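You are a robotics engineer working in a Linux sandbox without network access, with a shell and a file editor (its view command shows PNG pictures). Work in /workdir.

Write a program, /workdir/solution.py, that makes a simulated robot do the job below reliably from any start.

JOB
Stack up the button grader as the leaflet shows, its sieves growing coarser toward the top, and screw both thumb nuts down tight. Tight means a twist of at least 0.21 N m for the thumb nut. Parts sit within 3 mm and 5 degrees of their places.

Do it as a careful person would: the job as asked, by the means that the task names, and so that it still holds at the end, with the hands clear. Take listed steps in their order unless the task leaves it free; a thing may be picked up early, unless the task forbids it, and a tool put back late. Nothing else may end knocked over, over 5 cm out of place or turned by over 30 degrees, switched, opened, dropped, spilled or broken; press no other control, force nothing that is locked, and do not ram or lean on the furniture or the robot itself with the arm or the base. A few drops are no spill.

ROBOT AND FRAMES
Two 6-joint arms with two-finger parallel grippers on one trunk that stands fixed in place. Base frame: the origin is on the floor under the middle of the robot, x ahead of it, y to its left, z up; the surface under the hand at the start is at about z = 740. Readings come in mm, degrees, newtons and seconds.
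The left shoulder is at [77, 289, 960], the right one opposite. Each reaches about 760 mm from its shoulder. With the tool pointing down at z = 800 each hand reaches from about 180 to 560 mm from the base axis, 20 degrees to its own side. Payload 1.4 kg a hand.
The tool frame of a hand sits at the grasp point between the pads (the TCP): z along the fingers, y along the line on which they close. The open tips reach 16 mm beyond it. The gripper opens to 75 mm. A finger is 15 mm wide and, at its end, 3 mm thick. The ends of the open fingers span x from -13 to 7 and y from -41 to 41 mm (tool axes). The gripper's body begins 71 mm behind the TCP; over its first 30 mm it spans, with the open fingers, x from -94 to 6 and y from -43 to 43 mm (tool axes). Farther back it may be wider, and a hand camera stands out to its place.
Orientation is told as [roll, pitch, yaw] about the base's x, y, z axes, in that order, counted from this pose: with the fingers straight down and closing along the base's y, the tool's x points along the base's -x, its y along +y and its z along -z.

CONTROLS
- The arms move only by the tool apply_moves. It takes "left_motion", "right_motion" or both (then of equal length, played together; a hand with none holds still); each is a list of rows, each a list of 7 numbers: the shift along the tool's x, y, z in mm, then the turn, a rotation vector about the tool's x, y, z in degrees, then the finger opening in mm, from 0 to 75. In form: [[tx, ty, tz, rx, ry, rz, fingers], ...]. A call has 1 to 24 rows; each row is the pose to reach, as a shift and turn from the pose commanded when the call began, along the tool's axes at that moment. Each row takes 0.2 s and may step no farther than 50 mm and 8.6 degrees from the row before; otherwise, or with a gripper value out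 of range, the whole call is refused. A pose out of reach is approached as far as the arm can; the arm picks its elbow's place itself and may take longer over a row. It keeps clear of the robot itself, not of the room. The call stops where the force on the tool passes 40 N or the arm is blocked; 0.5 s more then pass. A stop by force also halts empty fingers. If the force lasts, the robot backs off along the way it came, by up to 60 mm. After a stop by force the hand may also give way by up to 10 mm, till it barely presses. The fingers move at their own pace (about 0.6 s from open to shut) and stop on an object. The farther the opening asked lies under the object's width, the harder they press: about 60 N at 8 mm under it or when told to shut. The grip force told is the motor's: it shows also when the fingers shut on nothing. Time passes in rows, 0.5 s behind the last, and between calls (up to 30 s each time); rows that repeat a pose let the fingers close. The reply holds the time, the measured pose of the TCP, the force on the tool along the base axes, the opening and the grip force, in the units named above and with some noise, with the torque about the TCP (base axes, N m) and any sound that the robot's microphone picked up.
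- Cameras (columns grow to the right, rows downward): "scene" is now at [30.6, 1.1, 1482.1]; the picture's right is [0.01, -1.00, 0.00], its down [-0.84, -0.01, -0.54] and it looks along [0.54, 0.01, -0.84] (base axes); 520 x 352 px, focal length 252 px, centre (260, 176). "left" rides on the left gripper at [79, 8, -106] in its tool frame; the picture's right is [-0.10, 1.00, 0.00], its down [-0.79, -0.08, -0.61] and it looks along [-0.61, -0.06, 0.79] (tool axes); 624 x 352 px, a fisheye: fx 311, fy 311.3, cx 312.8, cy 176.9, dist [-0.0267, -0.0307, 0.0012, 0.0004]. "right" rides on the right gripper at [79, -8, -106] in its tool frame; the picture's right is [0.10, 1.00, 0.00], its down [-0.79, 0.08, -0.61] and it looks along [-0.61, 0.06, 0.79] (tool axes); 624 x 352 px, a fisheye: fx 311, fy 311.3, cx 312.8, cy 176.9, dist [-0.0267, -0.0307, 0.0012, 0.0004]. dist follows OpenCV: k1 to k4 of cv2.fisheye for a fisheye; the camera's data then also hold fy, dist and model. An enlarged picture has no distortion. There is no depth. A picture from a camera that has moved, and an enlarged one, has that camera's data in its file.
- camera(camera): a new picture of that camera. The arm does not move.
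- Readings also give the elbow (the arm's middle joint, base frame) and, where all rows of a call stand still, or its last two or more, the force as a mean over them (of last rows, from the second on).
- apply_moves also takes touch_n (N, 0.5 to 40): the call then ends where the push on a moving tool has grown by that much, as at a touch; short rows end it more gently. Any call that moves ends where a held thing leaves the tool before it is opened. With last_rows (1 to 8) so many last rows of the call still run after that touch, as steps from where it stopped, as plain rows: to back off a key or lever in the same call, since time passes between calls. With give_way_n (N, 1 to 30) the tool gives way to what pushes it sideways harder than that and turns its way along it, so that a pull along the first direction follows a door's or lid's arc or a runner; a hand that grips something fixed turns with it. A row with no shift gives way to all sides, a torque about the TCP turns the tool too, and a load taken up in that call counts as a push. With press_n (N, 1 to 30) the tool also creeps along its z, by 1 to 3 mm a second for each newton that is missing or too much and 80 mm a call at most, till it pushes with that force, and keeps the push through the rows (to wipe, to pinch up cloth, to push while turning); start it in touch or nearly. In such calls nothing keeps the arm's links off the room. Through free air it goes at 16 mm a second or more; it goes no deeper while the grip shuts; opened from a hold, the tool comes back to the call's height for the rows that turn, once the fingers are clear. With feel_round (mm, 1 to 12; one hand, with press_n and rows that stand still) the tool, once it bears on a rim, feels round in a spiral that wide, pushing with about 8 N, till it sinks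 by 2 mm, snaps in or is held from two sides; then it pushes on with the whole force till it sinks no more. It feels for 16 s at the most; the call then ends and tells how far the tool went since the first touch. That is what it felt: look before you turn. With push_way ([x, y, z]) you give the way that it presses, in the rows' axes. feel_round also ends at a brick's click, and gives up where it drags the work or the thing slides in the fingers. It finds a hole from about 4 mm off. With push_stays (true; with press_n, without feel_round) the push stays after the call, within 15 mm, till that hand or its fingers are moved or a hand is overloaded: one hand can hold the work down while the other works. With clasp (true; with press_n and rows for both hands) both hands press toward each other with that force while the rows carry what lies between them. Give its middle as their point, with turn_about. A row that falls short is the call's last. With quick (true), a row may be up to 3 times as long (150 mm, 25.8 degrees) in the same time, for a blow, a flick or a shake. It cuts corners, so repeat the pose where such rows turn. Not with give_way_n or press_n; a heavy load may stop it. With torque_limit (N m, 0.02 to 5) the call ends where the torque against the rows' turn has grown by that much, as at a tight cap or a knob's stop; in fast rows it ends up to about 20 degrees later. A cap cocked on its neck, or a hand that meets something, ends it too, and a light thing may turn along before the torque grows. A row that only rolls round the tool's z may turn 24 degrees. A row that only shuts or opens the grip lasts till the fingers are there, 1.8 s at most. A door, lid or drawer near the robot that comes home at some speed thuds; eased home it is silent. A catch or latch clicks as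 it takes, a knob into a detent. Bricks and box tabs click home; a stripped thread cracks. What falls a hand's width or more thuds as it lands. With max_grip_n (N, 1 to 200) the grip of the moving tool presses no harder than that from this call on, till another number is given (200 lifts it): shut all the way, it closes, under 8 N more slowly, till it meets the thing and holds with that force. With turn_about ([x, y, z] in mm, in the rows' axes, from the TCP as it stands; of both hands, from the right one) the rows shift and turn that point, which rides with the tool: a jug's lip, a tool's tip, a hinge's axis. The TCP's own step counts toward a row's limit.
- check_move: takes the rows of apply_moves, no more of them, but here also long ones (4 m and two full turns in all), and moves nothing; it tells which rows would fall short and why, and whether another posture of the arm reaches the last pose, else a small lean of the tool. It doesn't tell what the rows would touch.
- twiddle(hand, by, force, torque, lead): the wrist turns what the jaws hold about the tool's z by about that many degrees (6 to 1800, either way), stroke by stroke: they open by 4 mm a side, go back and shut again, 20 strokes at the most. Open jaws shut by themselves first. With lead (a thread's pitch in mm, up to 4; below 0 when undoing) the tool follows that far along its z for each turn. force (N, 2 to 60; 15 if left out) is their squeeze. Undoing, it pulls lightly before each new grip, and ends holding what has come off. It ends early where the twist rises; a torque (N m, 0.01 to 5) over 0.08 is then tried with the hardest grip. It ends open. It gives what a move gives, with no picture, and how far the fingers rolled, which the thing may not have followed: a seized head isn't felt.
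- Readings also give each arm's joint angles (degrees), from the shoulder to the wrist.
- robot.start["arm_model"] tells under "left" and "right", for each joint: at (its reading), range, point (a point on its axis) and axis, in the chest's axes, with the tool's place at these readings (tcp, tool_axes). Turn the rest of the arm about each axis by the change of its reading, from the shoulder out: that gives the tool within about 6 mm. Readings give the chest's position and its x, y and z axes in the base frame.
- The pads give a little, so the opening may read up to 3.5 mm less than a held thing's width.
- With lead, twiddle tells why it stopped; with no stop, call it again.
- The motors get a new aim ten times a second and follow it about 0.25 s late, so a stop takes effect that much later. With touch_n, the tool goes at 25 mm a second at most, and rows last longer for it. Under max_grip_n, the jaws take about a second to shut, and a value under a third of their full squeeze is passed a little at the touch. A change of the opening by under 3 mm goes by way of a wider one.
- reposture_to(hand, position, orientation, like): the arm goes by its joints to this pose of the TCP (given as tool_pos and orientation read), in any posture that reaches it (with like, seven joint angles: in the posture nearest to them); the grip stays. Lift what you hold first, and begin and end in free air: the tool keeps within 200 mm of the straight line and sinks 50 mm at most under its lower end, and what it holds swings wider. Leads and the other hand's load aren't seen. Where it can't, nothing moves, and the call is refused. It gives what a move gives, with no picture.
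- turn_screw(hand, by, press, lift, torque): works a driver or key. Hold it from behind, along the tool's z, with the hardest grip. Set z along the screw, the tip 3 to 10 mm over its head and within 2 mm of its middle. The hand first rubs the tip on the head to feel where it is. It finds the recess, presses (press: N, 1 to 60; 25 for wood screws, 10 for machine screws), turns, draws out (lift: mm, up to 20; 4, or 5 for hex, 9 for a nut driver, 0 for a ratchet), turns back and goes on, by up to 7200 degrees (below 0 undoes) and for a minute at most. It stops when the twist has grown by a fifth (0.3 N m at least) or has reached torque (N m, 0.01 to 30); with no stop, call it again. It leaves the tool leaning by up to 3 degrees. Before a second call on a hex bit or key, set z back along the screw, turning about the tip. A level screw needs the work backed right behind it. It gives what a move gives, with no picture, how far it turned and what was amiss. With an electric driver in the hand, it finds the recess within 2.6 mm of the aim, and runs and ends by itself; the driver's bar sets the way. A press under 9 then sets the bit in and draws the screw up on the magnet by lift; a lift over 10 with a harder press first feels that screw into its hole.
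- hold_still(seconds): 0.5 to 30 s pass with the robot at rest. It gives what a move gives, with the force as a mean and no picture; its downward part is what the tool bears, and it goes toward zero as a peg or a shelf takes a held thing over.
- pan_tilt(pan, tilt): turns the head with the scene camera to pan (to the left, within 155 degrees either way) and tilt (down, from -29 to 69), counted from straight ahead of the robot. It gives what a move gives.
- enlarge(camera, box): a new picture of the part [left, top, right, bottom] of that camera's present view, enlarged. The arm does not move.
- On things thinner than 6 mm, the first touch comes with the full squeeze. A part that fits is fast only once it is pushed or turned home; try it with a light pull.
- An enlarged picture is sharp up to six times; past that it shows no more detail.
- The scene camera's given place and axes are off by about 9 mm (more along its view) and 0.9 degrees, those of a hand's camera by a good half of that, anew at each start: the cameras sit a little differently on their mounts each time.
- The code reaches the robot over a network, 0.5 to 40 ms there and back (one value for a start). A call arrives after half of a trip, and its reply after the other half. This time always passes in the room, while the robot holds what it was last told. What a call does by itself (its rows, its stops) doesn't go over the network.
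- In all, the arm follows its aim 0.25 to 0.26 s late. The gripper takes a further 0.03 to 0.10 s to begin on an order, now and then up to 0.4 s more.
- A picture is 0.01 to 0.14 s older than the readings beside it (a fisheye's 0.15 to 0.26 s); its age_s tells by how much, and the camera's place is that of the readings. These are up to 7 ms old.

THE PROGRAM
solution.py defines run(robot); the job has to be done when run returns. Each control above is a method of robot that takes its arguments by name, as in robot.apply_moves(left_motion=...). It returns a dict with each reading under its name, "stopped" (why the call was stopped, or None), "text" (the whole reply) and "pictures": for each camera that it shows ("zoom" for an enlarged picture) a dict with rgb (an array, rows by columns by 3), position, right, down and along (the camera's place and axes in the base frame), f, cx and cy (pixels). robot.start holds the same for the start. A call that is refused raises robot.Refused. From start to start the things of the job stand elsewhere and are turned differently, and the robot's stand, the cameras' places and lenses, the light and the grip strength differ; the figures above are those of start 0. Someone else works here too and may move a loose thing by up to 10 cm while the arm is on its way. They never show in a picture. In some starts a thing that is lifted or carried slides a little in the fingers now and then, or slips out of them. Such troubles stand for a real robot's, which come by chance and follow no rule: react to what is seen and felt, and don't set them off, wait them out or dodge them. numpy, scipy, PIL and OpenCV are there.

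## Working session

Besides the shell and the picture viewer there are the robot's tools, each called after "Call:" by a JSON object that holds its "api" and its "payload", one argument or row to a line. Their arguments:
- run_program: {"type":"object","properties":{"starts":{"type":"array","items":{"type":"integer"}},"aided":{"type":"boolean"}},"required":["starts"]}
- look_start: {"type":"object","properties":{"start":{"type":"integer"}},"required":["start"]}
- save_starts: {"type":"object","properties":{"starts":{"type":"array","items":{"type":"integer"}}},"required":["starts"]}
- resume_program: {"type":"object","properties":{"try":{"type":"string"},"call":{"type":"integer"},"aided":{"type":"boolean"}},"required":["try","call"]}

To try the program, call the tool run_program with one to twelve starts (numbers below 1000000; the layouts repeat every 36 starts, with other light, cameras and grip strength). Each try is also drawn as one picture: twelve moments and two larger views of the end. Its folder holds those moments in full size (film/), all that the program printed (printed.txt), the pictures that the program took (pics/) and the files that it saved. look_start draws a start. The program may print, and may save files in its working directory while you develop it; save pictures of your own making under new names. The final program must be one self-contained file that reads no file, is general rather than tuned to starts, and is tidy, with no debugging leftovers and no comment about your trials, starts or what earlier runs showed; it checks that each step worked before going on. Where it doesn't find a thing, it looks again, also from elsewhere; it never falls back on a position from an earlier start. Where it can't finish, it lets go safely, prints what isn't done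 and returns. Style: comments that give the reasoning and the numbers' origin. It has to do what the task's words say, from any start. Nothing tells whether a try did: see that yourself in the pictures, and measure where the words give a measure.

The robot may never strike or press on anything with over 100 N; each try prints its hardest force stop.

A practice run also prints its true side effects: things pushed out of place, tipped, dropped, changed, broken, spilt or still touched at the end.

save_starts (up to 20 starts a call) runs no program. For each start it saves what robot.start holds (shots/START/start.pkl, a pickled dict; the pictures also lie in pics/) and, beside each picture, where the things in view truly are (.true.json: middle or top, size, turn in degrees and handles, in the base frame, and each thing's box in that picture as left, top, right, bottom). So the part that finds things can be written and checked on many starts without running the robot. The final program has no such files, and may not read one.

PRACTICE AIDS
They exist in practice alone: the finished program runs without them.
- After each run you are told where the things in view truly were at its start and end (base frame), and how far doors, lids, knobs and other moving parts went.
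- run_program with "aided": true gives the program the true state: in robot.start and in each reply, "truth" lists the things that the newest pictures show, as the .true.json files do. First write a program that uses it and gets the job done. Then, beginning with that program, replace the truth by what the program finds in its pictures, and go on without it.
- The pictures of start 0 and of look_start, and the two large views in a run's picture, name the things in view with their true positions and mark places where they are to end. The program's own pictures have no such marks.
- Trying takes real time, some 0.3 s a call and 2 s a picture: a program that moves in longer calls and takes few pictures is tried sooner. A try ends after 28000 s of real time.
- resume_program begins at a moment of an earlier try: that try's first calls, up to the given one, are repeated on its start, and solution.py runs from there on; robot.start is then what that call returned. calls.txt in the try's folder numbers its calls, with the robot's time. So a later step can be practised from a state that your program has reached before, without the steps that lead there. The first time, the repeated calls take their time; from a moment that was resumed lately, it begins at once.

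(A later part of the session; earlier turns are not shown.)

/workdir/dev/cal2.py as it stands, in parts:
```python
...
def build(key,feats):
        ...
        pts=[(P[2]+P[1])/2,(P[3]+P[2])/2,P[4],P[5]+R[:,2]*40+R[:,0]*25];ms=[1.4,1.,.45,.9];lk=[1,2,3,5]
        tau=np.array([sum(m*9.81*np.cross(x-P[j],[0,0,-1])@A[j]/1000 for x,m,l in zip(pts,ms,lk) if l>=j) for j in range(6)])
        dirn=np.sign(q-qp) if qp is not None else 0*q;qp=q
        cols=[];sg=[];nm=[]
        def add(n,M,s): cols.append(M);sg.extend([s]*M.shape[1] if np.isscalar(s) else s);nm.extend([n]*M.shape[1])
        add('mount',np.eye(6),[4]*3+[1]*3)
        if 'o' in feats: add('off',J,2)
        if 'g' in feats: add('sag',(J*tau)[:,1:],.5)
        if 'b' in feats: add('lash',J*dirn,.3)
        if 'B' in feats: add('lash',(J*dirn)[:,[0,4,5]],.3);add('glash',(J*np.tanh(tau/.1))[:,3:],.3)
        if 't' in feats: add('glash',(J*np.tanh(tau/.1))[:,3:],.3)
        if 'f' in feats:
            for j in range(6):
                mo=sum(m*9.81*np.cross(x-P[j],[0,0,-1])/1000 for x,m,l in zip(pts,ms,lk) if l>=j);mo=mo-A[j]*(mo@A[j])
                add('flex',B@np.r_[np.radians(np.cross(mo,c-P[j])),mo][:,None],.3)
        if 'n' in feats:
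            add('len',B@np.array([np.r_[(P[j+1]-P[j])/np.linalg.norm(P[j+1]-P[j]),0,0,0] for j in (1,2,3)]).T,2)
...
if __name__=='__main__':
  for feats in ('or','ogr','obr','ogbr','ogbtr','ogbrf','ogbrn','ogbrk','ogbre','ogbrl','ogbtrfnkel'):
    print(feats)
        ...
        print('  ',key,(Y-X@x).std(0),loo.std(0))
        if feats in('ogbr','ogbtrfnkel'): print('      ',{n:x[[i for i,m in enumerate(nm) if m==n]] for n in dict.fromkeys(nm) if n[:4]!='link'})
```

```bash
cd /workdir/dev
python3 - <<'E'
s=open('cal2.py').read()
s=s.replace("        if 'b' in feats:","""        if 'G' in feats:
            lev=np.cross(A,(p+R@[-44,0,-110])-P)[:,2]/-100
            add('sag',(J*lev)[:,1:5],.5)
        if 'b' in feats:""")
s=s.replace("for feats in ('or','ogr','obr','ogbr','ogbtr','ogbrf','ogbrn','ogbrk','ogbre','ogbrl','ogbtrfnkel'):","for feats in ('oGbr',):").replace("feats in('ogbr','ogbtrfnkel')","True")
open('cal3.py','w').write(s)
E
python3 cal3.py | sed 's/array//g'
```

```text
oGbr
   (0, 'right') [0.43 0.63 0.48 0.08 0.09 0.12] [0.48 0.72 0.56 0.1  0.1  0.13]
       {'mount': ([-1.41,  2.31, -1.81, -0.42, -0.15, -0.38]), 'off': ([ 0.37,  0.35, -0.44,  1.43,  3.22, -1.53]), 'sag': ([ 0.17, -0.05,  0.5 ,  0.94]), 'lash': ([-0.13, -0.05, -0.03, -0.05, -0.06, -0.04]), 'root': ([ 1.63,  6.59, -2.91,  0.12, -0.97,  0.21])}
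   (0, 'left') [0.64 0.65 0.42 0.09 0.13 0.12] [0.75 0.74 0.5  0.11 0.14 0.14]
       {'mount': ([-2.8 ,  3.18,  0.48,  0.2 , -0.34,  0.27]), 'off': ([ 0.21, -0.47,  0.16, -2.38,  1.26,  0.17]), 'sag': ([0.1 , 0.03, 0.17, 0.74]), 'lash': ([-0.16, -0.02, -0.03, -0.08, -0.06, -0.03]), 'root': ([-8.53, -1.47,  1.3 ,  0.2 , -0.42, -0.12])}
   (15, 'right') [0.29 0.34 0.27 0.05 0.08 0.04] [0.33 0.41 0.32 0.06 0.09 0.05]
       {'mount': ([-1.7 , -2.64,  7.45, -0.25,  0.06, -0.01]), 'off': ([-0.43,  0.8 , -0.41, -0.91, -2.  , -0.82]), 'sag': ([ 0.13, -0.05,  0.26,  0.83]), 'lash': ([-0.17, -0.04, -0.03, -0.07, -0.1 , -0.06]), 'root': ([-5.58, -2.25, -1.08, -0.06, -1.1 , -0.24])}
   (15, 'left') [0.66 0.66 0.52 0.12 0.12 0.1 ] [0.79 0.75 0.61 0.15 0.14 0.12]
       {'mount': ([-3.2 ,  2.04, -2.73, -0.18,  0.2 ,  0.16]), 'off': ([-0.15, -0.12,  1.24,  3.13, -1.13,  1.81]), 'sag': ([ 0.16, -0.3 ,  1.  ,  0.7 ]), 'lash': ([-0.13, -0.04, -0.01, -0.04, -0.08, -0.04]), 'root': ([16.37,  3.08, -2.89, -0.16, -1.05,  0.09])}
```

```bash
cd /workdir; ls; ls dev runs; cat dev/lib0.py
```

```text
__pycache__
dev
dist.py
pics
runs
shots
solution.py
start0
dev:
cal1.pkl
cal1.py
cal2.py
cal3.py
col0.py
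e1.py
e2.py
e3.py
e4.py
e5.py
e6.py
e7.py
e8.py
fing1.py
fit0.py
fit1.py
geo.py
geo2.py
geo3.py
kin0.py
lay.py
layouts.pkl
lib0.py
mont.py
shapes1.py
stiff.py

runs:
002_start0
003_start0
004_start0
005_start0
006_start3
006_start6
006_start9
007_start0
007_start15
008_start5
009_start1
010_start1
import math, pickle, os
import numpy as np
import cv2
from scipy.spatial.transform import Rotation as Rot
np.set_printoptions(precision=2,suppress=True,linewidth=160)
DOWN=np.diag([-1.,1.,-1.])
def rpy(r,p,y): return Rot.from_euler('xyz',[r,p,y],degrees=True).as_matrix()@DOWN
def to_rpy(R): return Rot.from_matrix(R@DOWN).as_euler('xyz',degrees=True)
def rv(R): return Rot.from_matrix(R).as_rotvec(degrees=True)
def rm(v): return Rot.from_rotvec(v,degrees=True).as_matrix()
LOG=[]
class Bot:
    def __init__(s,robot):
        s.r=robot; s.last=dict(robot.start); s.n=0
        s.cmd={h:s.pose(h) for h in('left','right')}
        s.w={h:s.last[h+'_width'] for h in('left','right')}
        s.w={h:min(75,v) for h,v in s.w.items()}
    def pose(s,h): return np.array(s.last[h+'_tool_pos']),rpy(*s.last[h+'_orientation'])
    def call(s,name,**k):
        r=getattr(s.r,name)(**k); s.n+=1
        for a,b in r.items():
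            if a!='pictures': s.last[a]=b
        return r
    def rows(s,h,p,R,w,step=30,astep=6):
        p0,R0=s.cmd[h]
        d=R0.T@(np.array(p)-p0); a=rv(R0.T@R)
        n=max(1,int(math.ceil(max(np.linalg.norm(d)/step,np.linalg.norm(a)/astep))))
        return [list(d*(i+1)/n)+list(a*(i+1)/n)+[w] for i in range(n)]
    def go(s,h,p=None,R=None,w=None,step=30,astep=6,hold=0,**k):
        if p is None: p=s.cmd[h][0]
        if R is None: R=s.cmd[h][1]
        if w is not None: s.w[h]=w
        while True:
            rows=s.rows(h,p,R,s.w[h],step,astep)
            done=len(rows)+hold<=24
            rows=(rows+[rows[-1]]*hold) if done else rows[:min(24,len(rows)-1)]
            r=s.call('apply_moves',**{h+'_motion':[[float(x) for x in a] for a in rows]},**k)
            p0,R0=s.cmd[h]; s.cmd[h]=(p0+R0@np.array(rows[-1][:3]),R0@rm(rows[-1][3:6]))
            if r['stopped']:
                print('STOP',r['stopped']); s.cmd[h]=s.pose(h); return r
            if done: return r
    def show(s,h,tag=""):
        p,R=s.pose(h); c,C=s.cmd[h]
        print(file=open("show.txt","a"),end="\n",*[f"[{s.n}] {tag} {h} p={p} rpy={to_rpy(R)} err={p-c} {rv(R@C.T)} F={s.last[h+'_wrist_force']} M={s.last[h+'_moment']} w={s.last[h+'_width']} g={s.last[h+'_grip_force']} q={s.last[h+'_joint angles']}"])
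    def keep(s,r,tag):
        k=list(r['pictures'])[0]; pic=dict(r['pictures'][k]); 
        LOG.append(dict(tag=tag,n=s.n,pic=pic,truth=r.get('truth'),read={a:b for a,b in s.last.items() if a not in('pictures','text','truth','arm_model')}))
        return pic
    def cam(s,c,tag=''): return s.keep(s.call('camera',camera=c),c+':'+tag)
    def zoom(s,c,box,tag=''): return s.keep(s.call('enlarge',camera=c,box=[float(b) for b in box]),c+':z:'+tag)
    def zoomat(s,c,u,v,k,tag=''):
        W=520 if c=='scene' else 624; H=352
        return s.zoom(c,[u-W/k/2,v-H/k/2,u+W/k/2,v+H/k/2],tag)
def project(pic,P):
    X=(np.atleast_2d(P)-pic['position'])@np.array([pic['right'],pic['down'],pic['along']]).T
    if pic.get('model')=='fisheye':
        r=np.hypot(X[:,0],X[:,1])+1e-9; th=np.arctan2(r,X[:,2]); k=pic['dist']
        td=th*(1+k[0]*th**2+k[1]*th**4+k[2]*th**6+k[3]*th**8)
        return np.c_[pic['cx']+pic['f']*td*X[:,0]/r,pic['cy']+pic['fy']*td*X[:,1]/r]
    return np.c_[pic['cx']+pic['f']*X[:,0]/X[:,2],pic['cy']+pic.get('fy',pic['f'])*X[:,1]/X[:,2]]
def dump(): pickle.dump(LOG,open('log.pkl','wb'))
def truth(robot,name):
    return [t for t in robot.start['truth'] if t['name']==name]
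FISH=dict(f=311.,fy=311.3,cx=312.8,cy=176.9,dist=[-0.0267,-0.0307,0.0012,0.0004],model='fisheye')
def handcam(b,h):
    p,R=b.pose(h); s=1 if h=='left' else -1
    d=dict(FISH); d['position']=p+R@np.array([79,8*s,-106.]); d['right']=R@np.array([-.1*s,.995,0]); d['down']=R@np.array([-.79,-.08*s,-.61]); d['along']=R@np.array([-.61,-.06*s,.79])
    return d
def zoom_on(b,c,P,rad,tag=''):
    cam=b.scene if c=='scene' else handcam(b,c)
    u,v=project(cam,np.array(P,float))[0]; r=cam['f']*rad/np.linalg.norm(np.array(P)-cam['position'])
    W=520 if c=='scene' else 624
    return b.zoom(c,[max(0,u-r),max(0,v-r),min(W,u+r),min(352,v+r)],tag)
def view_from(b,h,P,dist,o,up=15):
    # camera looks at P, which sits `up` degrees above the picture's middle
    R=rpy(*o); a=math.radians(37.6-up); s=1 if h=='left' else -1
    ray=R@np.array([-math.sin(a),-.04*s,math.cos(a)])
    p=np.array(P)-dist*ray-R@np.array([79,8*s,-106.])
    return p,R
JI=[0,1,3,4,5,6]
class Kin:
    def __init__(s,m):
        s.ax=np.array(m['axis'])[JI]; s.ax/=np.linalg.norm(s.ax,axis=1)[:,None]; s.pt=np.array(m['point'])[JI]+[0,0,960]; s.q0=np.array(m['at'])[JI]
        s.rng=np.array(m['range'])[JI]; s.tcp=np.array(m['tcp'])+[0,0,960]; u,_,vt=np.linalg.svd(np.array(m['tool_axes']).T); s.R0=u@vt
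    def fk(s,q,jac=False):
        R=np.eye(3);t=np.zeros(3);P=[];A=[]
        for a,p,d in zip(s.ax,s.pt,np.radians(q-s.q0)):
            P.append(R@p+t);A.append(R@a); r=cv2.Rodrigues(a*d)[0]; t=R@(p-r@p)+t;R=R@r
        p=R@s.tcp+t;R=R@s.R0
        if not jac: return p,R
        A=np.array(A); return p,R,np.vstack([np.radians(np.cross(A,p-np.array(P))).T,A.T])
    def ik(s,p,R,q,W=(1,1,1,1,1,1)):
        q=np.array(q,float)
        for i in range(40):
            a,B,J=s.fk(q,True); e=np.r_[p-a,rv(R@B.T)]
            d=np.linalg.solve(J.T@J+1e-4*np.eye(6),J.T@e); q+=d*min(1,15/(abs(d).max()+1e-9))
            if abs(d).max()<1e-4: break
        return q
def joints(b,h): return np.array(b.last[h+'_joint angles'])[JI]
def goq(b,h,K,q,w=None,hold=1):
    q0=K.ik(*b.cmd[h],joints(b,h))
    if w is not None: b.w[h]=w
    n=1
    while True:
        ps=[K.fk(q0+(q-q0)*i/n) for i in range(n+1)]
        if all(np.linalg.norm(a[0]-c[0])<35 and np.linalg.norm(rv(a[1].T@c[1]))<7 for a,c in zip(ps,ps[1:])): break
        n+=1
    ps=ps[1:]+[ps[-1]]*hold
    while ps:
        p0,R0=b.cmd[h];part,ps=ps[:24],ps[24:]
        r=b.call('apply_moves',**{h+'_motion':[[float(x) for x in [*(R0.T@(p-p0)),*rv(R0.T@R),b.w[h]]] for p,R in part]})
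        b.cmd[h]=part[-1]
    return r
```

```bash
cd /workdir; cat dev/fit1.py; cat dev/shapes1.py
```

```text
import math, pickle
import numpy as np, cv2
from scipy.spatial.transform import Rotation as Rot
np.set_printoptions(precision=2,suppress=True,linewidth=170)
def pose(p=(0,0,0),R=None):
    T=np.eye(4); T[:3,3]=p
    if R is not None: T[:3,:3]=R
    return T
def rm(v): return cv2.Rodrigues(np.radians(np.asarray(v,float)))[0]
def rv(R): return Rot.from_matrix(R[:3,:3]).as_rotvec(degrees=True)
def inv(T): return pose(-T[:3,:3].T@T[:3,3],T[:3,:3].T)
def carry(T,P): return P@T[:3,:3].T+T[:3,3]
def nudge(x): return pose(x[:3],rm(x[3:6]))
COL=dict(pink=((.35,.5,.1),(.95,.85,-.8),.25),purple=((0,.65,0),(.03,1,-.8),.2),teal=((-.55,.12,-.1),(-1.3,.05,-.8),.17),
 orange=((.12,-.38,.2),(.45,-.9,-.6),.18),brass=((0,-.5,.3),(.1,-.8,-.7),.2),grey=((-.2,.25,.6),(-.2,.25,-.5),.12),white=((-.18,.23,.7),(-.17,.22,0),.11),
 dark=((-.08,.13,-1.),(-.15,.22,-1.8),.14),green=((-.38,.19,-.2),(-.26,.09,-.95),.14))
class View:
    def __init__(s,pic):
        s.rgb=pic['rgb']; s.img=cv2.GaussianBlur(pic['rgb'].astype(np.float32),(0,0),.8)
        s.f=pic['f']; s.c=np.array([pic['cx']-.5,pic['cy']-.5])
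        u,_,vt=np.linalg.svd(np.array([pic['right'],pic['down'],pic['along']]).T)
        s.T=pose(pic['position'],u@vt)
        l=np.log(s.img+12);F=np.stack([l[...,0]-l[...,1],l[...,2]-l[...,1],l.mean(-1)],-1);P=F[::4,::4].reshape(-1,3);w=np.array([.2,-.28,4.9])
        for r in (.14,.1,.07):
            m=(np.linalg.norm(P[:,:2]-w[:2],axis=1)<r)&(P[:,2]>4.2)
            if m.mean()>.05: w=np.median(P[m],0)
        s.F=(F-w).astype(np.float32);s.M={};s.wood=w
    def member(s,c):
        if c not in s.M:
            a,b,tau=COL[c];k=np.float32([1,1,.35]);a=np.float32(a)*k;d=np.float32(b)*k-a;F=s.F*k-a
            t=np.clip(F@d/(d@d),0,1);s.M[c]=np.clip(1.5-np.linalg.norm(F-t[...,None]*d,axis=2)/tau,0,1).astype(np.float32)
        return s.M[c]
    def pix(s,X): return s.c+s.f*X[...,:2]/X[...,2:]
def hits(solids,P,d,lo,hi,e):
    d=np.where(abs(d)<1e-9,1e-9,d); out=np.zeros(len(P),bool)
    for sol in solids:
        if len(sol)==5:
            x,ri,ro,z0,z1=sol
            a=(z0+e-P[:,2])/d[:,2];b=(z1-e-P[:,2])/d[:,2]
            t0=np.maximum(np.minimum(a,b),lo);t1=np.minimum(np.maximum(a,b),hi)
            q=P[:,:2]-[x,0];v=d[:,:2]
            tm=np.clip(-(q*v).sum(1)/(v*v).sum(1),t0,t1)
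            r=lambda t:np.linalg.norm(q+t[:,None]*v,axis=1)
            out|=(t0<=t1)&(r(tm)<ro-e)&(np.maximum(r(t0),r(t1))>ri+e)
        else:
            a=(np.array(sol[0])+e-P)/d;b=(np.array(sol[1])-e-P)/d
            out|=np.maximum(np.minimum(a,b).max(1),lo)<=np.minimum(np.maximum(a,b).min(1),hi)
    return out
class Shape:
    def __init__(s,col,skin,solids,rings=(),walls=(),lines=()): s.col=col;s.skin=skin;s.rings=rings;s.walls=walls;s.lines=lines;s.solids=solids
    def samples(s,eye,step,counts=None):
        P=[];D=[];N=[]
        for x,r,z in s.rings:
            n=counts[len(N)] if counts else int(2*np.pi*r/step)+3;N.append(n);a=np.linspace(0,2*np.pi,n,endpoint=False)
            P.append(np.c_[x+r*np.cos(a),r*np.sin(a),z+0*a]);D.append(np.c_[-np.sin(a),np.cos(a),0*a])
        lines=list(s.lines)
        for x,r,z0,z1 in s.walls:
            d=math.hypot(eye[0]-x,eye[1]); b=math.atan2(eye[1],eye[0]-x); c=math.acos(min(1,r/d))
            for e in (b-c,b+c): lines.append(([x+r*math.cos(e),r*math.sin(e),z0],[x+r*math.cos(e),r*math.sin(e),z1]))
        for p,q in lines:
            p=np.array(p,float);q=np.array(q,float);m=counts[len(N)] if counts else int(np.linalg.norm(q-p)/step)+1;N.append(m);t=(np.arange(m)[:,None]+.5)/m
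            P.append(p+t*(q-p));D.append(np.tile((q-p)/np.linalg.norm(q-p),(m,1)))
        return np.vstack(P),np.vstack(D),N
def trace(v,shape,T,gap=9):
    eye=inv(T)[:3,3];step=gap*np.linalg.norm(eye)/v.f;P,D,N=shape.samples(eye,step)
    side=np.cross(D,eye-P);side/=np.linalg.norm(side,axis=1)[:,None]
    uv=v.pix(carry(T,P));tg=v.pix(carry(T,P+.01*D))-uv
    tg/=np.linalg.norm(tg,axis=1)[:,None]+1e-12; nrm=np.c_[-tg[:,1],tg[:,0]]
    nrm*=np.sign(((v.pix(carry(T,P+.01*side))-uv)*nrm).sum(1))[:,None]
    sg=hits(shape.skin,P-.3*side,eye-P,-9,9,0)*1.-hits(shape.skin,P+.3*side,eye-P,-9,9,0)
    nrm*=np.where(sg<0,-1,1)[:,None]
    H,W=v.img.shape[:2]
    ok=~hits(shape.solids,P,eye-P,0,1,.25)&(uv>3).all(1)&(uv[:,0]<W-4)&(uv[:,1]<H-4)
    return dict(P=P,N=N,uv=uv,nrm=nrm,ok=ok,sil=sg!=0)
def measure(v,shape,T,reach):
    m=trace(v,shape,T);uv=m['uv'];nrm=m['nrm']
    t=np.arange(-reach-3,reach+3.01,.5,dtype=np.float32)
    xy=(uv[:,None,:]+t[None,:,None]*nrm[:,None,:]).astype(np.float32)
    c=cv2.remap(v.img,xy[...,0],xy[...,1],cv2.INTER_CUBIC,borderMode=cv2.BORDER_REPLICATE)
    mm=cv2.remap(v.member(shape.col),xy[...,0],xy[...,1],cv2.INTER_LINEAR,borderMode=cv2.BORDER_REPLICATE)
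    g=np.linalg.norm(c[:,7:-3]-c[:,3:-7],axis=2)/2;t=t[6:-6];G=g[:,1:-1]
    stp=np.clip(mm[:,1:-11]-mm[:,11:-1],0,1)
    pk=(G>=g[:,:-2])&(G>g[:,2:])&(G>1.5)
    st=pk*G/(G+5)*np.where(m['sil'][:,None],stp+(.15 if reach<=3 else 0),.4 if reach<=3 else 0)
    sc=st*np.exp(-.5*(t/(reach*.7))**2)
    j=sc.argmax(1);i=np.arange(len(j));a,b,c=g[i,j],g[i,j+1],g[i,j+2]
    off=t[j]+.25*(a-c)/np.minimum(a-2*b+c,-1e-6)
    found=m['ok']&(sc.max(1)>.01)
    m.update(found=found,off=np.where(found,off,0),w=found*st[i,j]);return m
def fit(layout,x0,sigma,reaches=(24,16,10,6,4,3,2,2),shp=False):
    x0=np.array(x0,float);x=x0.copy();sigma=np.array(sigma,float)
    for reach in reaches:
        M=[measure(v,s,T,reach) for v,s,T in layout(x)]
        def pts(x): return np.vstack([v.pix(carry(T,s.samples(inv(T)[:3,3],0,m['N'])[0] if shp else m['P'])) for (v,s,T),m in zip(layout(x),M)])
        nrm=np.vstack([m['nrm'] for m in M]);off=np.concatenate([m['off'] for m in M]);w=np.concatenate([m['w'] for m in M])
        u0=pts(x);J=[]
        for i in range(len(x)):
            y=x.copy();y[i]+=1e-3;J.append(((pts(y)-u0)*nrm).sum(1)*1e3)
        J=np.array(J).T;d=np.zeros(len(x))
        for k in (2,1,.6,.4,.3):
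            r=off-J@d;W=w/(1+(r/max(.6,k*reach*.6))**2)**2/max(.5,reach*.15)**2
            A=J.T@(J*W[:,None])+np.diag(sigma**-2.)
            d=np.linalg.solve(A,J.T@(W*off)+(x0-x)/sigma**2)
        x+=d
    M=[measure(v,s,T,2) for v,s,T in layout(x)]
    return x,np.sqrt(np.diag(np.linalg.inv(A))),M
def coarse(v,shape,T,reach,scales=(1,)):
    k=4;mem=cv2.resize(v.member(shape.col),None,fx=1/k,fy=1/k,interpolation=cv2.INTER_AREA)
    m=trace(v,shape,T);ok=m['sil'];uv=m['uv'][ok];nr=m['nrm'][ok];best=(-1e9,);c=v.pix(T[:3,3]);R=int(reach/k);pad=600
    mem=cv2.copyMakeBorder(mem,pad,pad,pad,pad,cv2.BORDER_REPLICATE)
    for sc in scales:
        S=0
        for sg in (1,-1):
            for x,y in np.clip(np.round((c+(uv-c)*sc-sg*7*nr+.5)/k-.5).astype(int)+pad,R,np.array(mem.shape[::-1])-R-1): S=S+sg*mem[y-R:y+R+1,x-R:x+R+1]
        j=np.unravel_index(S.argmax(),S.shape)
        if S.max()>best[0]: best=(S.max(),(j[1]-R)*k,(j[0]-R)*k,sc)
    z=T[2,3]/best[3];U=T.copy();U[:3,3]=np.r_[(c+best[1:3]-v.c)/v.f*z,z];return U
def draw(v,ms,k=1):
    im=cv2.resize(v.rgb[...,::-1],None,fx=k,fy=k,interpolation=cv2.INTER_CUBIC)
    for m in ms if isinstance(ms,list) else [ms]:
      for u,o,f,d,sl in zip(m['uv'],m['ok'],m['found'],m['off'],m['sil']):
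        if o: cv2.circle(im,(int((u[0]+.5)*k*16-8),int((u[1]+.5)*k*16-8)),24,((0,255,0) if sl else (255,255,0)) if f and abs(d)<1 else (0,0,255),-1,cv2.LINE_AA,4)
    return im
def rect(a,b,z): 
    c=[(a,b,z),(-a,b,z),(-a,-b,z),(a,-b,z)];return [(c[i],c[i-1]) for i in range(4)]
from fit1 import *
def sieve(c): return Shape(c,[(0,0,50,7,31)],[(0,46.5,50,7,30.2),(0,47.5,50,7,31),(0,0,46,0,7)],[(0,50,31),(0,47.5,31),(0,46.5,30),(0,50,7)],[(0,50,7,31)])
SH={c+' sieve':sieve(c) for c in('pink','teal','orange','purple')}
SH['catch pan']=sieve('grey');SH['catch pan'].skin=[(0,0,50,30.99,31)]
SH['grader lid']=Shape('white',[(0,0,50,7,10)],[(0,0,50,7,10),(0,0,8,0,33)],[(0,50,10),(0,50,7)],[(0,8,10,33)])
SH['collar']=Shape('dark',[(0,0,11,.2,9.8)],[(0,4.5,11,1,9),(0,5.3,11,0,10)],[(0,11,9.8),(0,11,.2),(0,5.3,10)],[(0,11,0,10)])
so=[(0,0,15.6,9.5,19.7),(0,0,9.7,0,9.5)]
SH['thumb nut']=Shape('brass',so,so,[(0,15.6,19.7),(0,15.6,9.5),(0,9.7,0)],[(0,15.6,9.5,19.7),(0,9.7,0,9.5)])
SH['clamp bar']=Shape('grey',[((-83,-16,11.99),(83,16,12))],[((-83,-16,0),(83,16,12))],[(0,10,12),(67,5.4,12),(-67,5.4,12)],[],rect(83,16,12))
def base(p):
    bx=[((-p['a'],-p['b'],p['z0']),(p['a'],p['b'],p['h']))]
    return Shape('green',bx,bx+[(0,p['ri'],p['ro'],p['h'],p['zr'])]+[(x,0,4,0,175) for x in (p['x'],-p['x'])],[(0,p['ro'],p['zr']),(0,p['ri'],p['zr']),(p['x'],3.3,p['top']),(-p['x'],3.3,p['top'])],[(x,p['r'],p['h'],150) for x in (p['x'],-p['x'])],rect(p['a'],p['b'],p['h'])+rect(p['a'],p['b'],p['z0']))
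BP=dict(a=85,b=57.5,z0=1,h=12,ro=51,ri=46.5,zr=19,x=67,r=4,top=175)
def coarse_cam(v,items,Tc,reach):
    # one shift of the picture for all things together
    k=4;R=int(reach/k);pad=400;S=0
    for sh,W in items:
        T=inv(Tc)@W
        if T[2,3]<60: continue
        m=trace(v,sh,T);ok=m['sil']&m['ok'];uv=m['uv'][ok];nr=m['nrm'][ok]
        mem=cv2.copyMakeBorder(cv2.resize(v.member(sh.col),None,fx=1/k,fy=1/k,interpolation=cv2.INTER_AREA),pad,pad,pad,pad,cv2.BORDER_REPLICATE)
        for sg in (1,-1):
            for x,y in np.round((uv-sg*9*nr+.5)/k-.5).astype(int)+pad: S=S+sg*mem[y-R:y+R+1,x-R:x+R+1]
    j=np.unravel_index(S.argmax(),S.shape);d=np.array([j[1]-R,j[0]-R])*k
    return Tc@pose(R=rm(np.degrees([d[1]/v.f,-d[0]/v.f,0])))
```

```bash
cd /workdir; cat dev/cal2.py; cat dev/cal3.py; cat dev/fing1.py; cat dev/e8.py; cat dev/mont.py; cat dev/lay.py
```

```text
from fit1 import *
import lib0
from lib0 import Kin,JI
res=pickle.load(open('cal1.pkl','rb'))
def frames(K,q):
    R=np.eye(3);t=np.zeros(3);P=[];A=[]
    for a,p,d in zip(K.ax,K.pt,np.radians(q-K.q0)):
        P.append(R@p+t);A.append(R@a); r=cv2.Rodrigues(a*d)[0]; t=R@(p-r@p)+t;R=R@r
    return np.array(P),np.array(A),R@K.tcp+t,R@K.R0
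def build(key,feats):
    d=res[key];K=Kin(d['model']);h=key[1];X=[];Y=[];qp=None;Wt=[]
    for C,G,rd,sd in zip(d['C'],d['G'],d['read'],d['SD']):
        q=np.array(rd[h+'_joint angles'])[JI];P,A,p,R=frames(K,q);c=G[:3,3]
        J=np.vstack([np.radians(np.cross(A,c-P)).T,A.T])
        Rc=G[:3,:3];B=np.kron(np.eye(2),Rc.T);J=B@J
        E=inv(G)@C;y=np.r_[E[:3,3],rv(E)]
        pts=[(P[2]+P[1])/2,(P[3]+P[2])/2,P[4],P[5]+R[:,2]*40+R[:,0]*25];ms=[1.4,1.,.45,.9];lk=[1,2,3,5]
        tau=np.array([sum(m*9.81*np.cross(x-P[j],[0,0,-1])@A[j]/1000 for x,m,l in zip(pts,ms,lk) if l>=j) for j in range(6)])
        dirn=np.sign(q-qp) if qp is not None else 0*q;qp=q
        cols=[];sg=[];nm=[]
        def add(n,M,s): cols.append(M);sg.extend([s]*M.shape[1] if np.isscalar(s) else s);nm.extend([n]*M.shape[1])
        add('mount',np.eye(6),[4]*3+[1]*3)
        if 'o' in feats: add('off',J,2)
        if 'g' in feats: add('sag',(J*tau)[:,1:],.5)
        if 'b' in feats: add('lash',J*dirn,.3)
        if 'B' in feats: add('lash',(J*dirn)[:,[0,4,5]],.3);add('glash',(J*np.tanh(tau/.1))[:,3:],.3)
        if 't' in feats: add('glash',(J*np.tanh(tau/.1))[:,3:],.3)
        if 'f' in feats:
            for j in range(6):
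                mo=sum(m*9.81*np.cross(x-P[j],[0,0,-1])/1000 for x,m,l in zip(pts,ms,lk) if l>=j);mo=mo-A[j]*(mo@A[j])
                add('flex',B@np.r_[np.radians(np.cross(mo,c-P[j])),mo][:,None],.3)
        if 'n' in feats:
            add('len',B@np.array([np.r_[(P[j+1]-P[j])/np.linalg.norm(P[j+1]-P[j]),0,0,0] for j in (1,2,3)]).T,2)
        if 'e' in feats: add('sin',J*np.sin(np.radians(q)),1);add('cos',J*np.cos(np.radians(q)),1)
        if 'E' in feats: add('sin2',J*np.sin(2*np.radians(q)),1);add('cos2',J*np.cos(2*np.radians(q)),1)
        if 'k' in feats: add('gain',J*np.radians(q-[20,30,90,50,90,0]),1)
        if 'r' in feats: add('root',B@np.vstack([np.c_[np.eye(3),np.radians(np.cross(np.eye(3),c-P[0])).T],np.c_[np.zeros((3,3)),np.eye(3)]]),[8]*3+[1.5]*3)
        if 'l' in feats:
            for j in range(5):
                a=A[j];u=np.cross(a,A[j+1]) if abs(a@A[j+1])<.5 else (P[j+1]-P[j]);u/=np.linalg.norm(u);F=np.array([a,u,np.cross(a,u)])
                add('link%d'%j,B@np.vstack([np.c_[F.T,np.radians(np.cross(F,c-P[j+1])).T],np.c_[np.zeros((3,3)),F.T]]),[1]*3+[.3]*3)
        X.append(np.hstack(cols));Y.append(y)
    return np.array(X),np.array(Y),np.array(sg),nm
w=np.array([1/.5]*3+[1/.1]*3)
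def solve(X,Y,sg):
    A=(X*w[:,None]).reshape(-1,X.shape[2]);b=(Y*w).ravel()
    return np.linalg.solve(A.T@A+np.diag(sg**-2.),A.T@b)
if __name__=='__main__':
  for feats in ('or','ogr','obr','ogbr','ogbtr','ogbrf','ogbrn','ogbrk','ogbre','ogbrl','ogbtrfnkel'):
    print(feats)
    for key in res:
        X,Y,sg,nm=build(key,feats);x=solve(X,Y,sg)
        loo=np.array([Y[i]-X[i]@solve(np.delete(X,i,0),np.delete(Y,i,0),sg) for i in range(len(Y))])
        print('  ',key,(Y-X@x).std(0),loo.std(0))
        if feats in('ogbr','ogbtrfnkel'): print('      ',{n:x[[i for i,m in enumerate(nm) if m==n]] for n in dict.fromkeys(nm) if n[:4]!='link'})
from fit1 import *
import lib0
from lib0 import Kin,JI
res=pickle.load(open('cal1.pkl','rb'))
def frames(K,q):
    R=np.eye(3);t=np.zeros(3);P=[];A=[]
    for a,p,d in zip(K.ax,K.pt,np.radians(q-K.q0)):
        P.append(R@p+t);A.append(R@a); r=cv2.Rodrigues(a*d)[0]; t=R@(p-r@p)+t;R=R@r
    return np.array(P),np.array(A),R@K.tcp+t,R@K.R0
def build(key,feats):
    d=res[key];K=Kin(d['model']);h=key[1];X=[];Y=[];qp=None;Wt=[]
    for C,G,rd,sd in zip(d['C'],d['G'],d['read'],d['SD']):
        q=np.array(rd[h+'_joint angles'])[JI];P,A,p,R=frames(K,q);c=G[:3,3]
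        J=np.vstack([np.radians(np.cross(A,c-P)).T,A.T])
        Rc=G[:3,:3];B=np.kron(np.eye(2),Rc.T);J=B@J
        E=inv(G)@C;y=np.r_[E[:3,3],rv(E)]
        pts=[(P[2]+P[1])/2,(P[3]+P[2])/2,P[4],P[5]+R[:,2]*40+R[:,0]*25];ms=[1.4,1.,.45,.9];lk=[1,2,3,5]
        tau=np.array([sum(m*9.81*np.cross(x-P[j],[0,0,-1])@A[j]/1000 for x,m,l in zip(pts,ms,lk) if l>=j) for j in range(6)])
        dirn=np.sign(q-qp) if qp is not None else 0*q;qp=q
        cols=[];sg=[];nm=[]
        def add(n,M,s): cols.append(M);sg.extend([s]*M.shape[1] if np.isscalar(s) else s);nm.extend([n]*M.shape[1])
        add('mount',np.eye(6),[4]*3+[1]*3)
        if 'o' in feats: add('off',J,2)
        if 'g' in feats: add('sag',(J*tau)[:,1:],.5)
        if 'G' in feats:
            lev=np.cross(A,(p+R@[-44,0,-110])-P)[:,2]/-100
            add('sag',(J*lev)[:,1:5],.5)
        if 'b' in feats: add('lash',J*dirn,.3)
        if 'B' in feats: add('lash',(J*dirn)[:,[0,4,5]],.3);add('glash',(J*np.tanh(tau/.1))[:,3:],.3)
        if 't' in feats: add('glash',(J*np.tanh(tau/.1))[:,3:],.3)
        if 'f' in feats:
            for j in range(6):
                mo=sum(m*9.81*np.cross(x-P[j],[0,0,-1])/1000 for x,m,l in zip(pts,ms,lk) if l>=j);mo=mo-A[j]*(mo@A[j])
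                add('flex',B@np.r_[np.radians(np.cross(mo,c-P[j])),mo][:,None],.3)
        if 'n' in feats:
            add('len',B@np.array([np.r_[(P[j+1]-P[j])/np.linalg.norm(P[j+1]-P[j]),0,0,0] for j in (1,2,3)]).T,2)
        if 'e' in feats: add('sin',J*np.sin(np.radians(q)),1);add('cos',J*np.cos(np.radians(q)),1)
        if 'E' in feats: add('sin2',J*np.sin(2*np.radians(q)),1);add('cos2',J*np.cos(2*np.radians(q)),1)
        if 'k' in feats: add('gain',J*np.radians(q-[20,30,90,50,90,0]),1)
        if 'r' in feats: add('root',B@np.vstack([np.c_[np.eye(3),np.radians(np.cross(np.eye(3),c-P[0])).T],np.c_[np.zeros((3,3)),np.eye(3)]]),[8]*3+[1.5]*3)
        if 'l' in feats:
            for j in range(5):
                a=A[j];u=np.cross(a,A[j+1]) if abs(a@A[j+1])<.5 else (P[j+1]-P[j]);u/=np.linalg.norm(u);F=np.array([a,u,np.cross(a,u)])
                add('link%d'%j,B@np.vstack([np.c_[F.T,np.radians(np.cross(F,c-P[j+1])).T],np.c_[np.zeros((3,3)),F.T]]),[1]*3+[.3]*3)
        X.append(np.hstack(cols));Y.append(y)
    return np.array(X),np.array(Y),np.array(sg),nm
w=np.array([1/.5]*3+[1/.1]*3)
def solve(X,Y,sg):
    A=(X*w[:,None]).reshape(-1,X.shape[2]);b=(Y*w).ravel()
    return np.linalg.solve(A.T@A+np.diag(sg**-2.),A.T@b)
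if __name__=='__main__':
  for feats in ('oGbr',):
    print(feats)
    for key in res:
        X,Y,sg,nm=build(key,feats);x=solve(X,Y,sg)
        loo=np.array([Y[i]-X[i]@solve(np.delete(X,i,0),np.delete(Y,i,0),sg) for i in range(len(Y))])
        print('  ',key,(Y-X@x).std(0),loo.std(0))
        if True: print('      ',{n:x[[i for i,m in enumerate(nm) if m==n]] for n in dict.fromkeys(nm) if n[:4]!='link'})
from fit1 import *
from lib0 import rpy
L=pickle.load(open('../runs/003_start0/log.pkl','rb'))
def cam(i):
    l=L[i];v=View(l['pic']);T=pose(l['read']['right_tool_pos'],rpy(*l['read']['right_orientation']));return v,inv(T)@v.T@nudge([-1.35,2.15,-1.96,-.27,-.14,-.36]),l['read']['right_width']
P=dict(tip=[(15,-1,171,230),(15,1,466,255),(17,-1,238,235),(17,1,401,250),(19,-1,277,239),(19,1,364,246)],
kink=[(15,-1,133,283),(15,1,516,320),(17,-1,198,293),(17,1,435,313),(19,-1,244,299),(19,1,392,307),(21,-1,292,303),(21,1,347,305)],
sh=[(17,-1,52,438),(17,1,593,473),(19,-1,122,441),(19,1,532,473),(21,-1,180,448),(21,1,468,470)],
corner=[(17,1,609,518),(19,1,543,515),(21,1,476,512)],
padend=[(15,-1,62,443),(15,1,566,478),(17,-1,172,448),(17,1,465,470)],
fartip=[(15,-1,179,262),(15,1,452,285),(17,1,389,281)],
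carr=[(15,-1,297,515),(17,-1,420,541),(19,-1,481,531),(21,-1,549,531)],
)
for k,obs in P.items():
    A=np.zeros((3,3));b=np.zeros(3);R=[]
    for i,s,u,v in obs:
        V,M,w=cam(i);d=M[:3,:3]@np.r_[(np.array([u,v])-V.c)/V.f,1];d/=np.linalg.norm(d);o=M[:3,3]-[0,s*w/2,0];m=np.array([1,s,1]);o=o*m;d=d*m
        Q=np.eye(3)-np.outer(d,d);A+=Q;b+=Q@o;R.append((Q,o))
    x=np.linalg.solve(A,b);print(k,x,np.array([np.linalg.norm(Q@(x-o)) for Q,o in R]))
print(cam(15)[1])
def run(robot):
    b=Bot(robot); D=[]
    try:
        pickle.dump(robot.start['arm_model'],open('model.pkl','wb'))
        for h,s in (('right',-1),('left',1)):
            b.call('reposture_to',hand=h,position=[230,s*470,990],orientation=[0,0,s*40]);b.cmd[h]=(np.array([230,s*470,990.]),rpy(0,0,s*40))
        h='right';K=Kin(robot.start['arm_model'][h])
        def rec(tag): D.append((tag,b.cmd[h],b.pose(h),joints(b,h),b.last['t'],b.last['text']))
        p=np.array([400,-230,960.]);R=rpy(0,-35,20)
        goq(b,h,K,K.ik(p,R,np.array([20,30,90,50,90,0.])))
        u=np.array([0,0,-1.])
        b.go(h,b.cmd[h][0]+25*u,step=5);rec('pre')
        for i in range(8): b.call('apply_moves',right_motion=[[0,0,0,0,0,0,75]]);rec('zero')
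        for i in range(14): b.go(h,b.cmd[h][0]+.5*u);rec('half')
        for i in range(14): b.go(h,b.cmd[h][0]+.5*u,hold=2);rec('hold')
        for i in range(14): b.go(h,b.cmd[h][0]+2*u,step=.4);rec('slow')
        for i in range(14): b.go(h,b.cmd[h][0]+2*u);rec('two')
        for i in range(14): b.go(h,b.cmd[h][0]+.02*u);rec('tiny')
    finally: pickle.dump(D,open('D.pkl','wb'))
import pickle,cv2,numpy as np,sys
def mont(ims,cols,out,size=None,labels=None):
    if size: ims=[cv2.resize(i,None,fx=size/max(i.shape[:2]),fy=size/max(i.shape[:2]),interpolation=cv2.INTER_AREA) for i in ims]
    H=max(i.shape[0] for i in ims);W=max(i.shape[1] for i in ims)
    rows=(len(ims)+cols-1)//cols
    M=np.zeros((rows*H,cols*W,3),np.uint8)
    for k,i in enumerate(ims):
        r,c=divmod(k,cols); M[r*H:r*H+i.shape[0],c*W:c*W+i.shape[1]]=i
        if labels: cv2.putText(M,str(labels[k]),(c*W+4,r*H+16),0,.5,(0,255,255),1)
    cv2.imwrite(out,M)
if __name__=='__main__':
    L=pickle.load(open(sys.argv[1]+'/log.pkl','rb'))
    idx=eval(sys.argv[2]); cols=int(sys.argv[3]); size=int(sys.argv[4]) if len(sys.argv)>4 else None
    mont([L[i]['pic']['rgb'][...,::-1] for i in idx],cols,'/workdir/pics/a.png',size,[f"{i} {L[i]['tag']}" for i in idx])
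import json,glob,numpy as np,cv2
ims=[]
allT={}
for s in range(20):
    T={}
    for f in sorted(glob.glob(f'shots/{s}/pics/*.true.json')):
        d=json.load(open(f))
        d=d if isinstance(d,list) else d.get('things',d)
        for t in d:
            c=t.get('centre') or t.get('top')
            if 'size' in t: T[(t['name'],tuple(c))]=t
            elif s==0: print(t)
    allT[s]=list(T.values())
    im=np.full((330,440,3),255,np.uint8);k=.5
    px=lambda x,y:(int((420-y)*k),int((820-x)*k))
    for x in (300,400,500,600,700): cv2.line(im,px(x,420),px(x,-460),(225,225,225))
    cv2.line(im,px(160,0),px(820,0),(225,225,225))
    for t in allT[s]:
        c=t.get('centre') or t.get('top');n=t['name'];sz=t['size']
        col={'pink':(180,80,255),'teal':(150,170,0),'oran':(0,140,255),'purp':(200,0,120),'catc':(120,120,120),'thum':(0,200,220),'coll':(0,0,0)}.get(n[:4],(80,80,80))
        if 'sieve' in n or n in('catch pan','grader lid','collar','thumb nut'): cv2.circle(im,px(*c[:2]),int(sz[0]/2*k),col,2 if n!='grader lid' else 1)
        else:
            a=np.radians(t.get('yaw',0));R=np.array([[np.cos(a),-np.sin(a)],[np.sin(a),np.cos(a)]])
            P=[px(*(np.array(c[:2])+R@(np.array(sz[:2])/2*q))) for q in([1,1],[1,-1],[-1,-1],[-1,1])]
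            cv2.polylines(im,[np.array(P)],True,(0,100,0) if n=='grader base' else (255,0,0) if n=='clamp bar' else (0,0,255),2 if n in('grader base','clamp bar') else 1)
    cv2.putText(im,str(s),(4,20),0,.7,(0,0,0),2);cv2.rectangle(im,(0,0),(439,329),(0,0,0));ims.append(im)
cv2.imwrite('pics/a.png',np.vstack([np.hstack(ims[i*4:i*4+4]) for i in range(5)]))
import pickle;pickle.dump(allT,open('dev/layouts.pkl','wb'))
print(set(t['name'] for s in allT for t in allT[s]))
```

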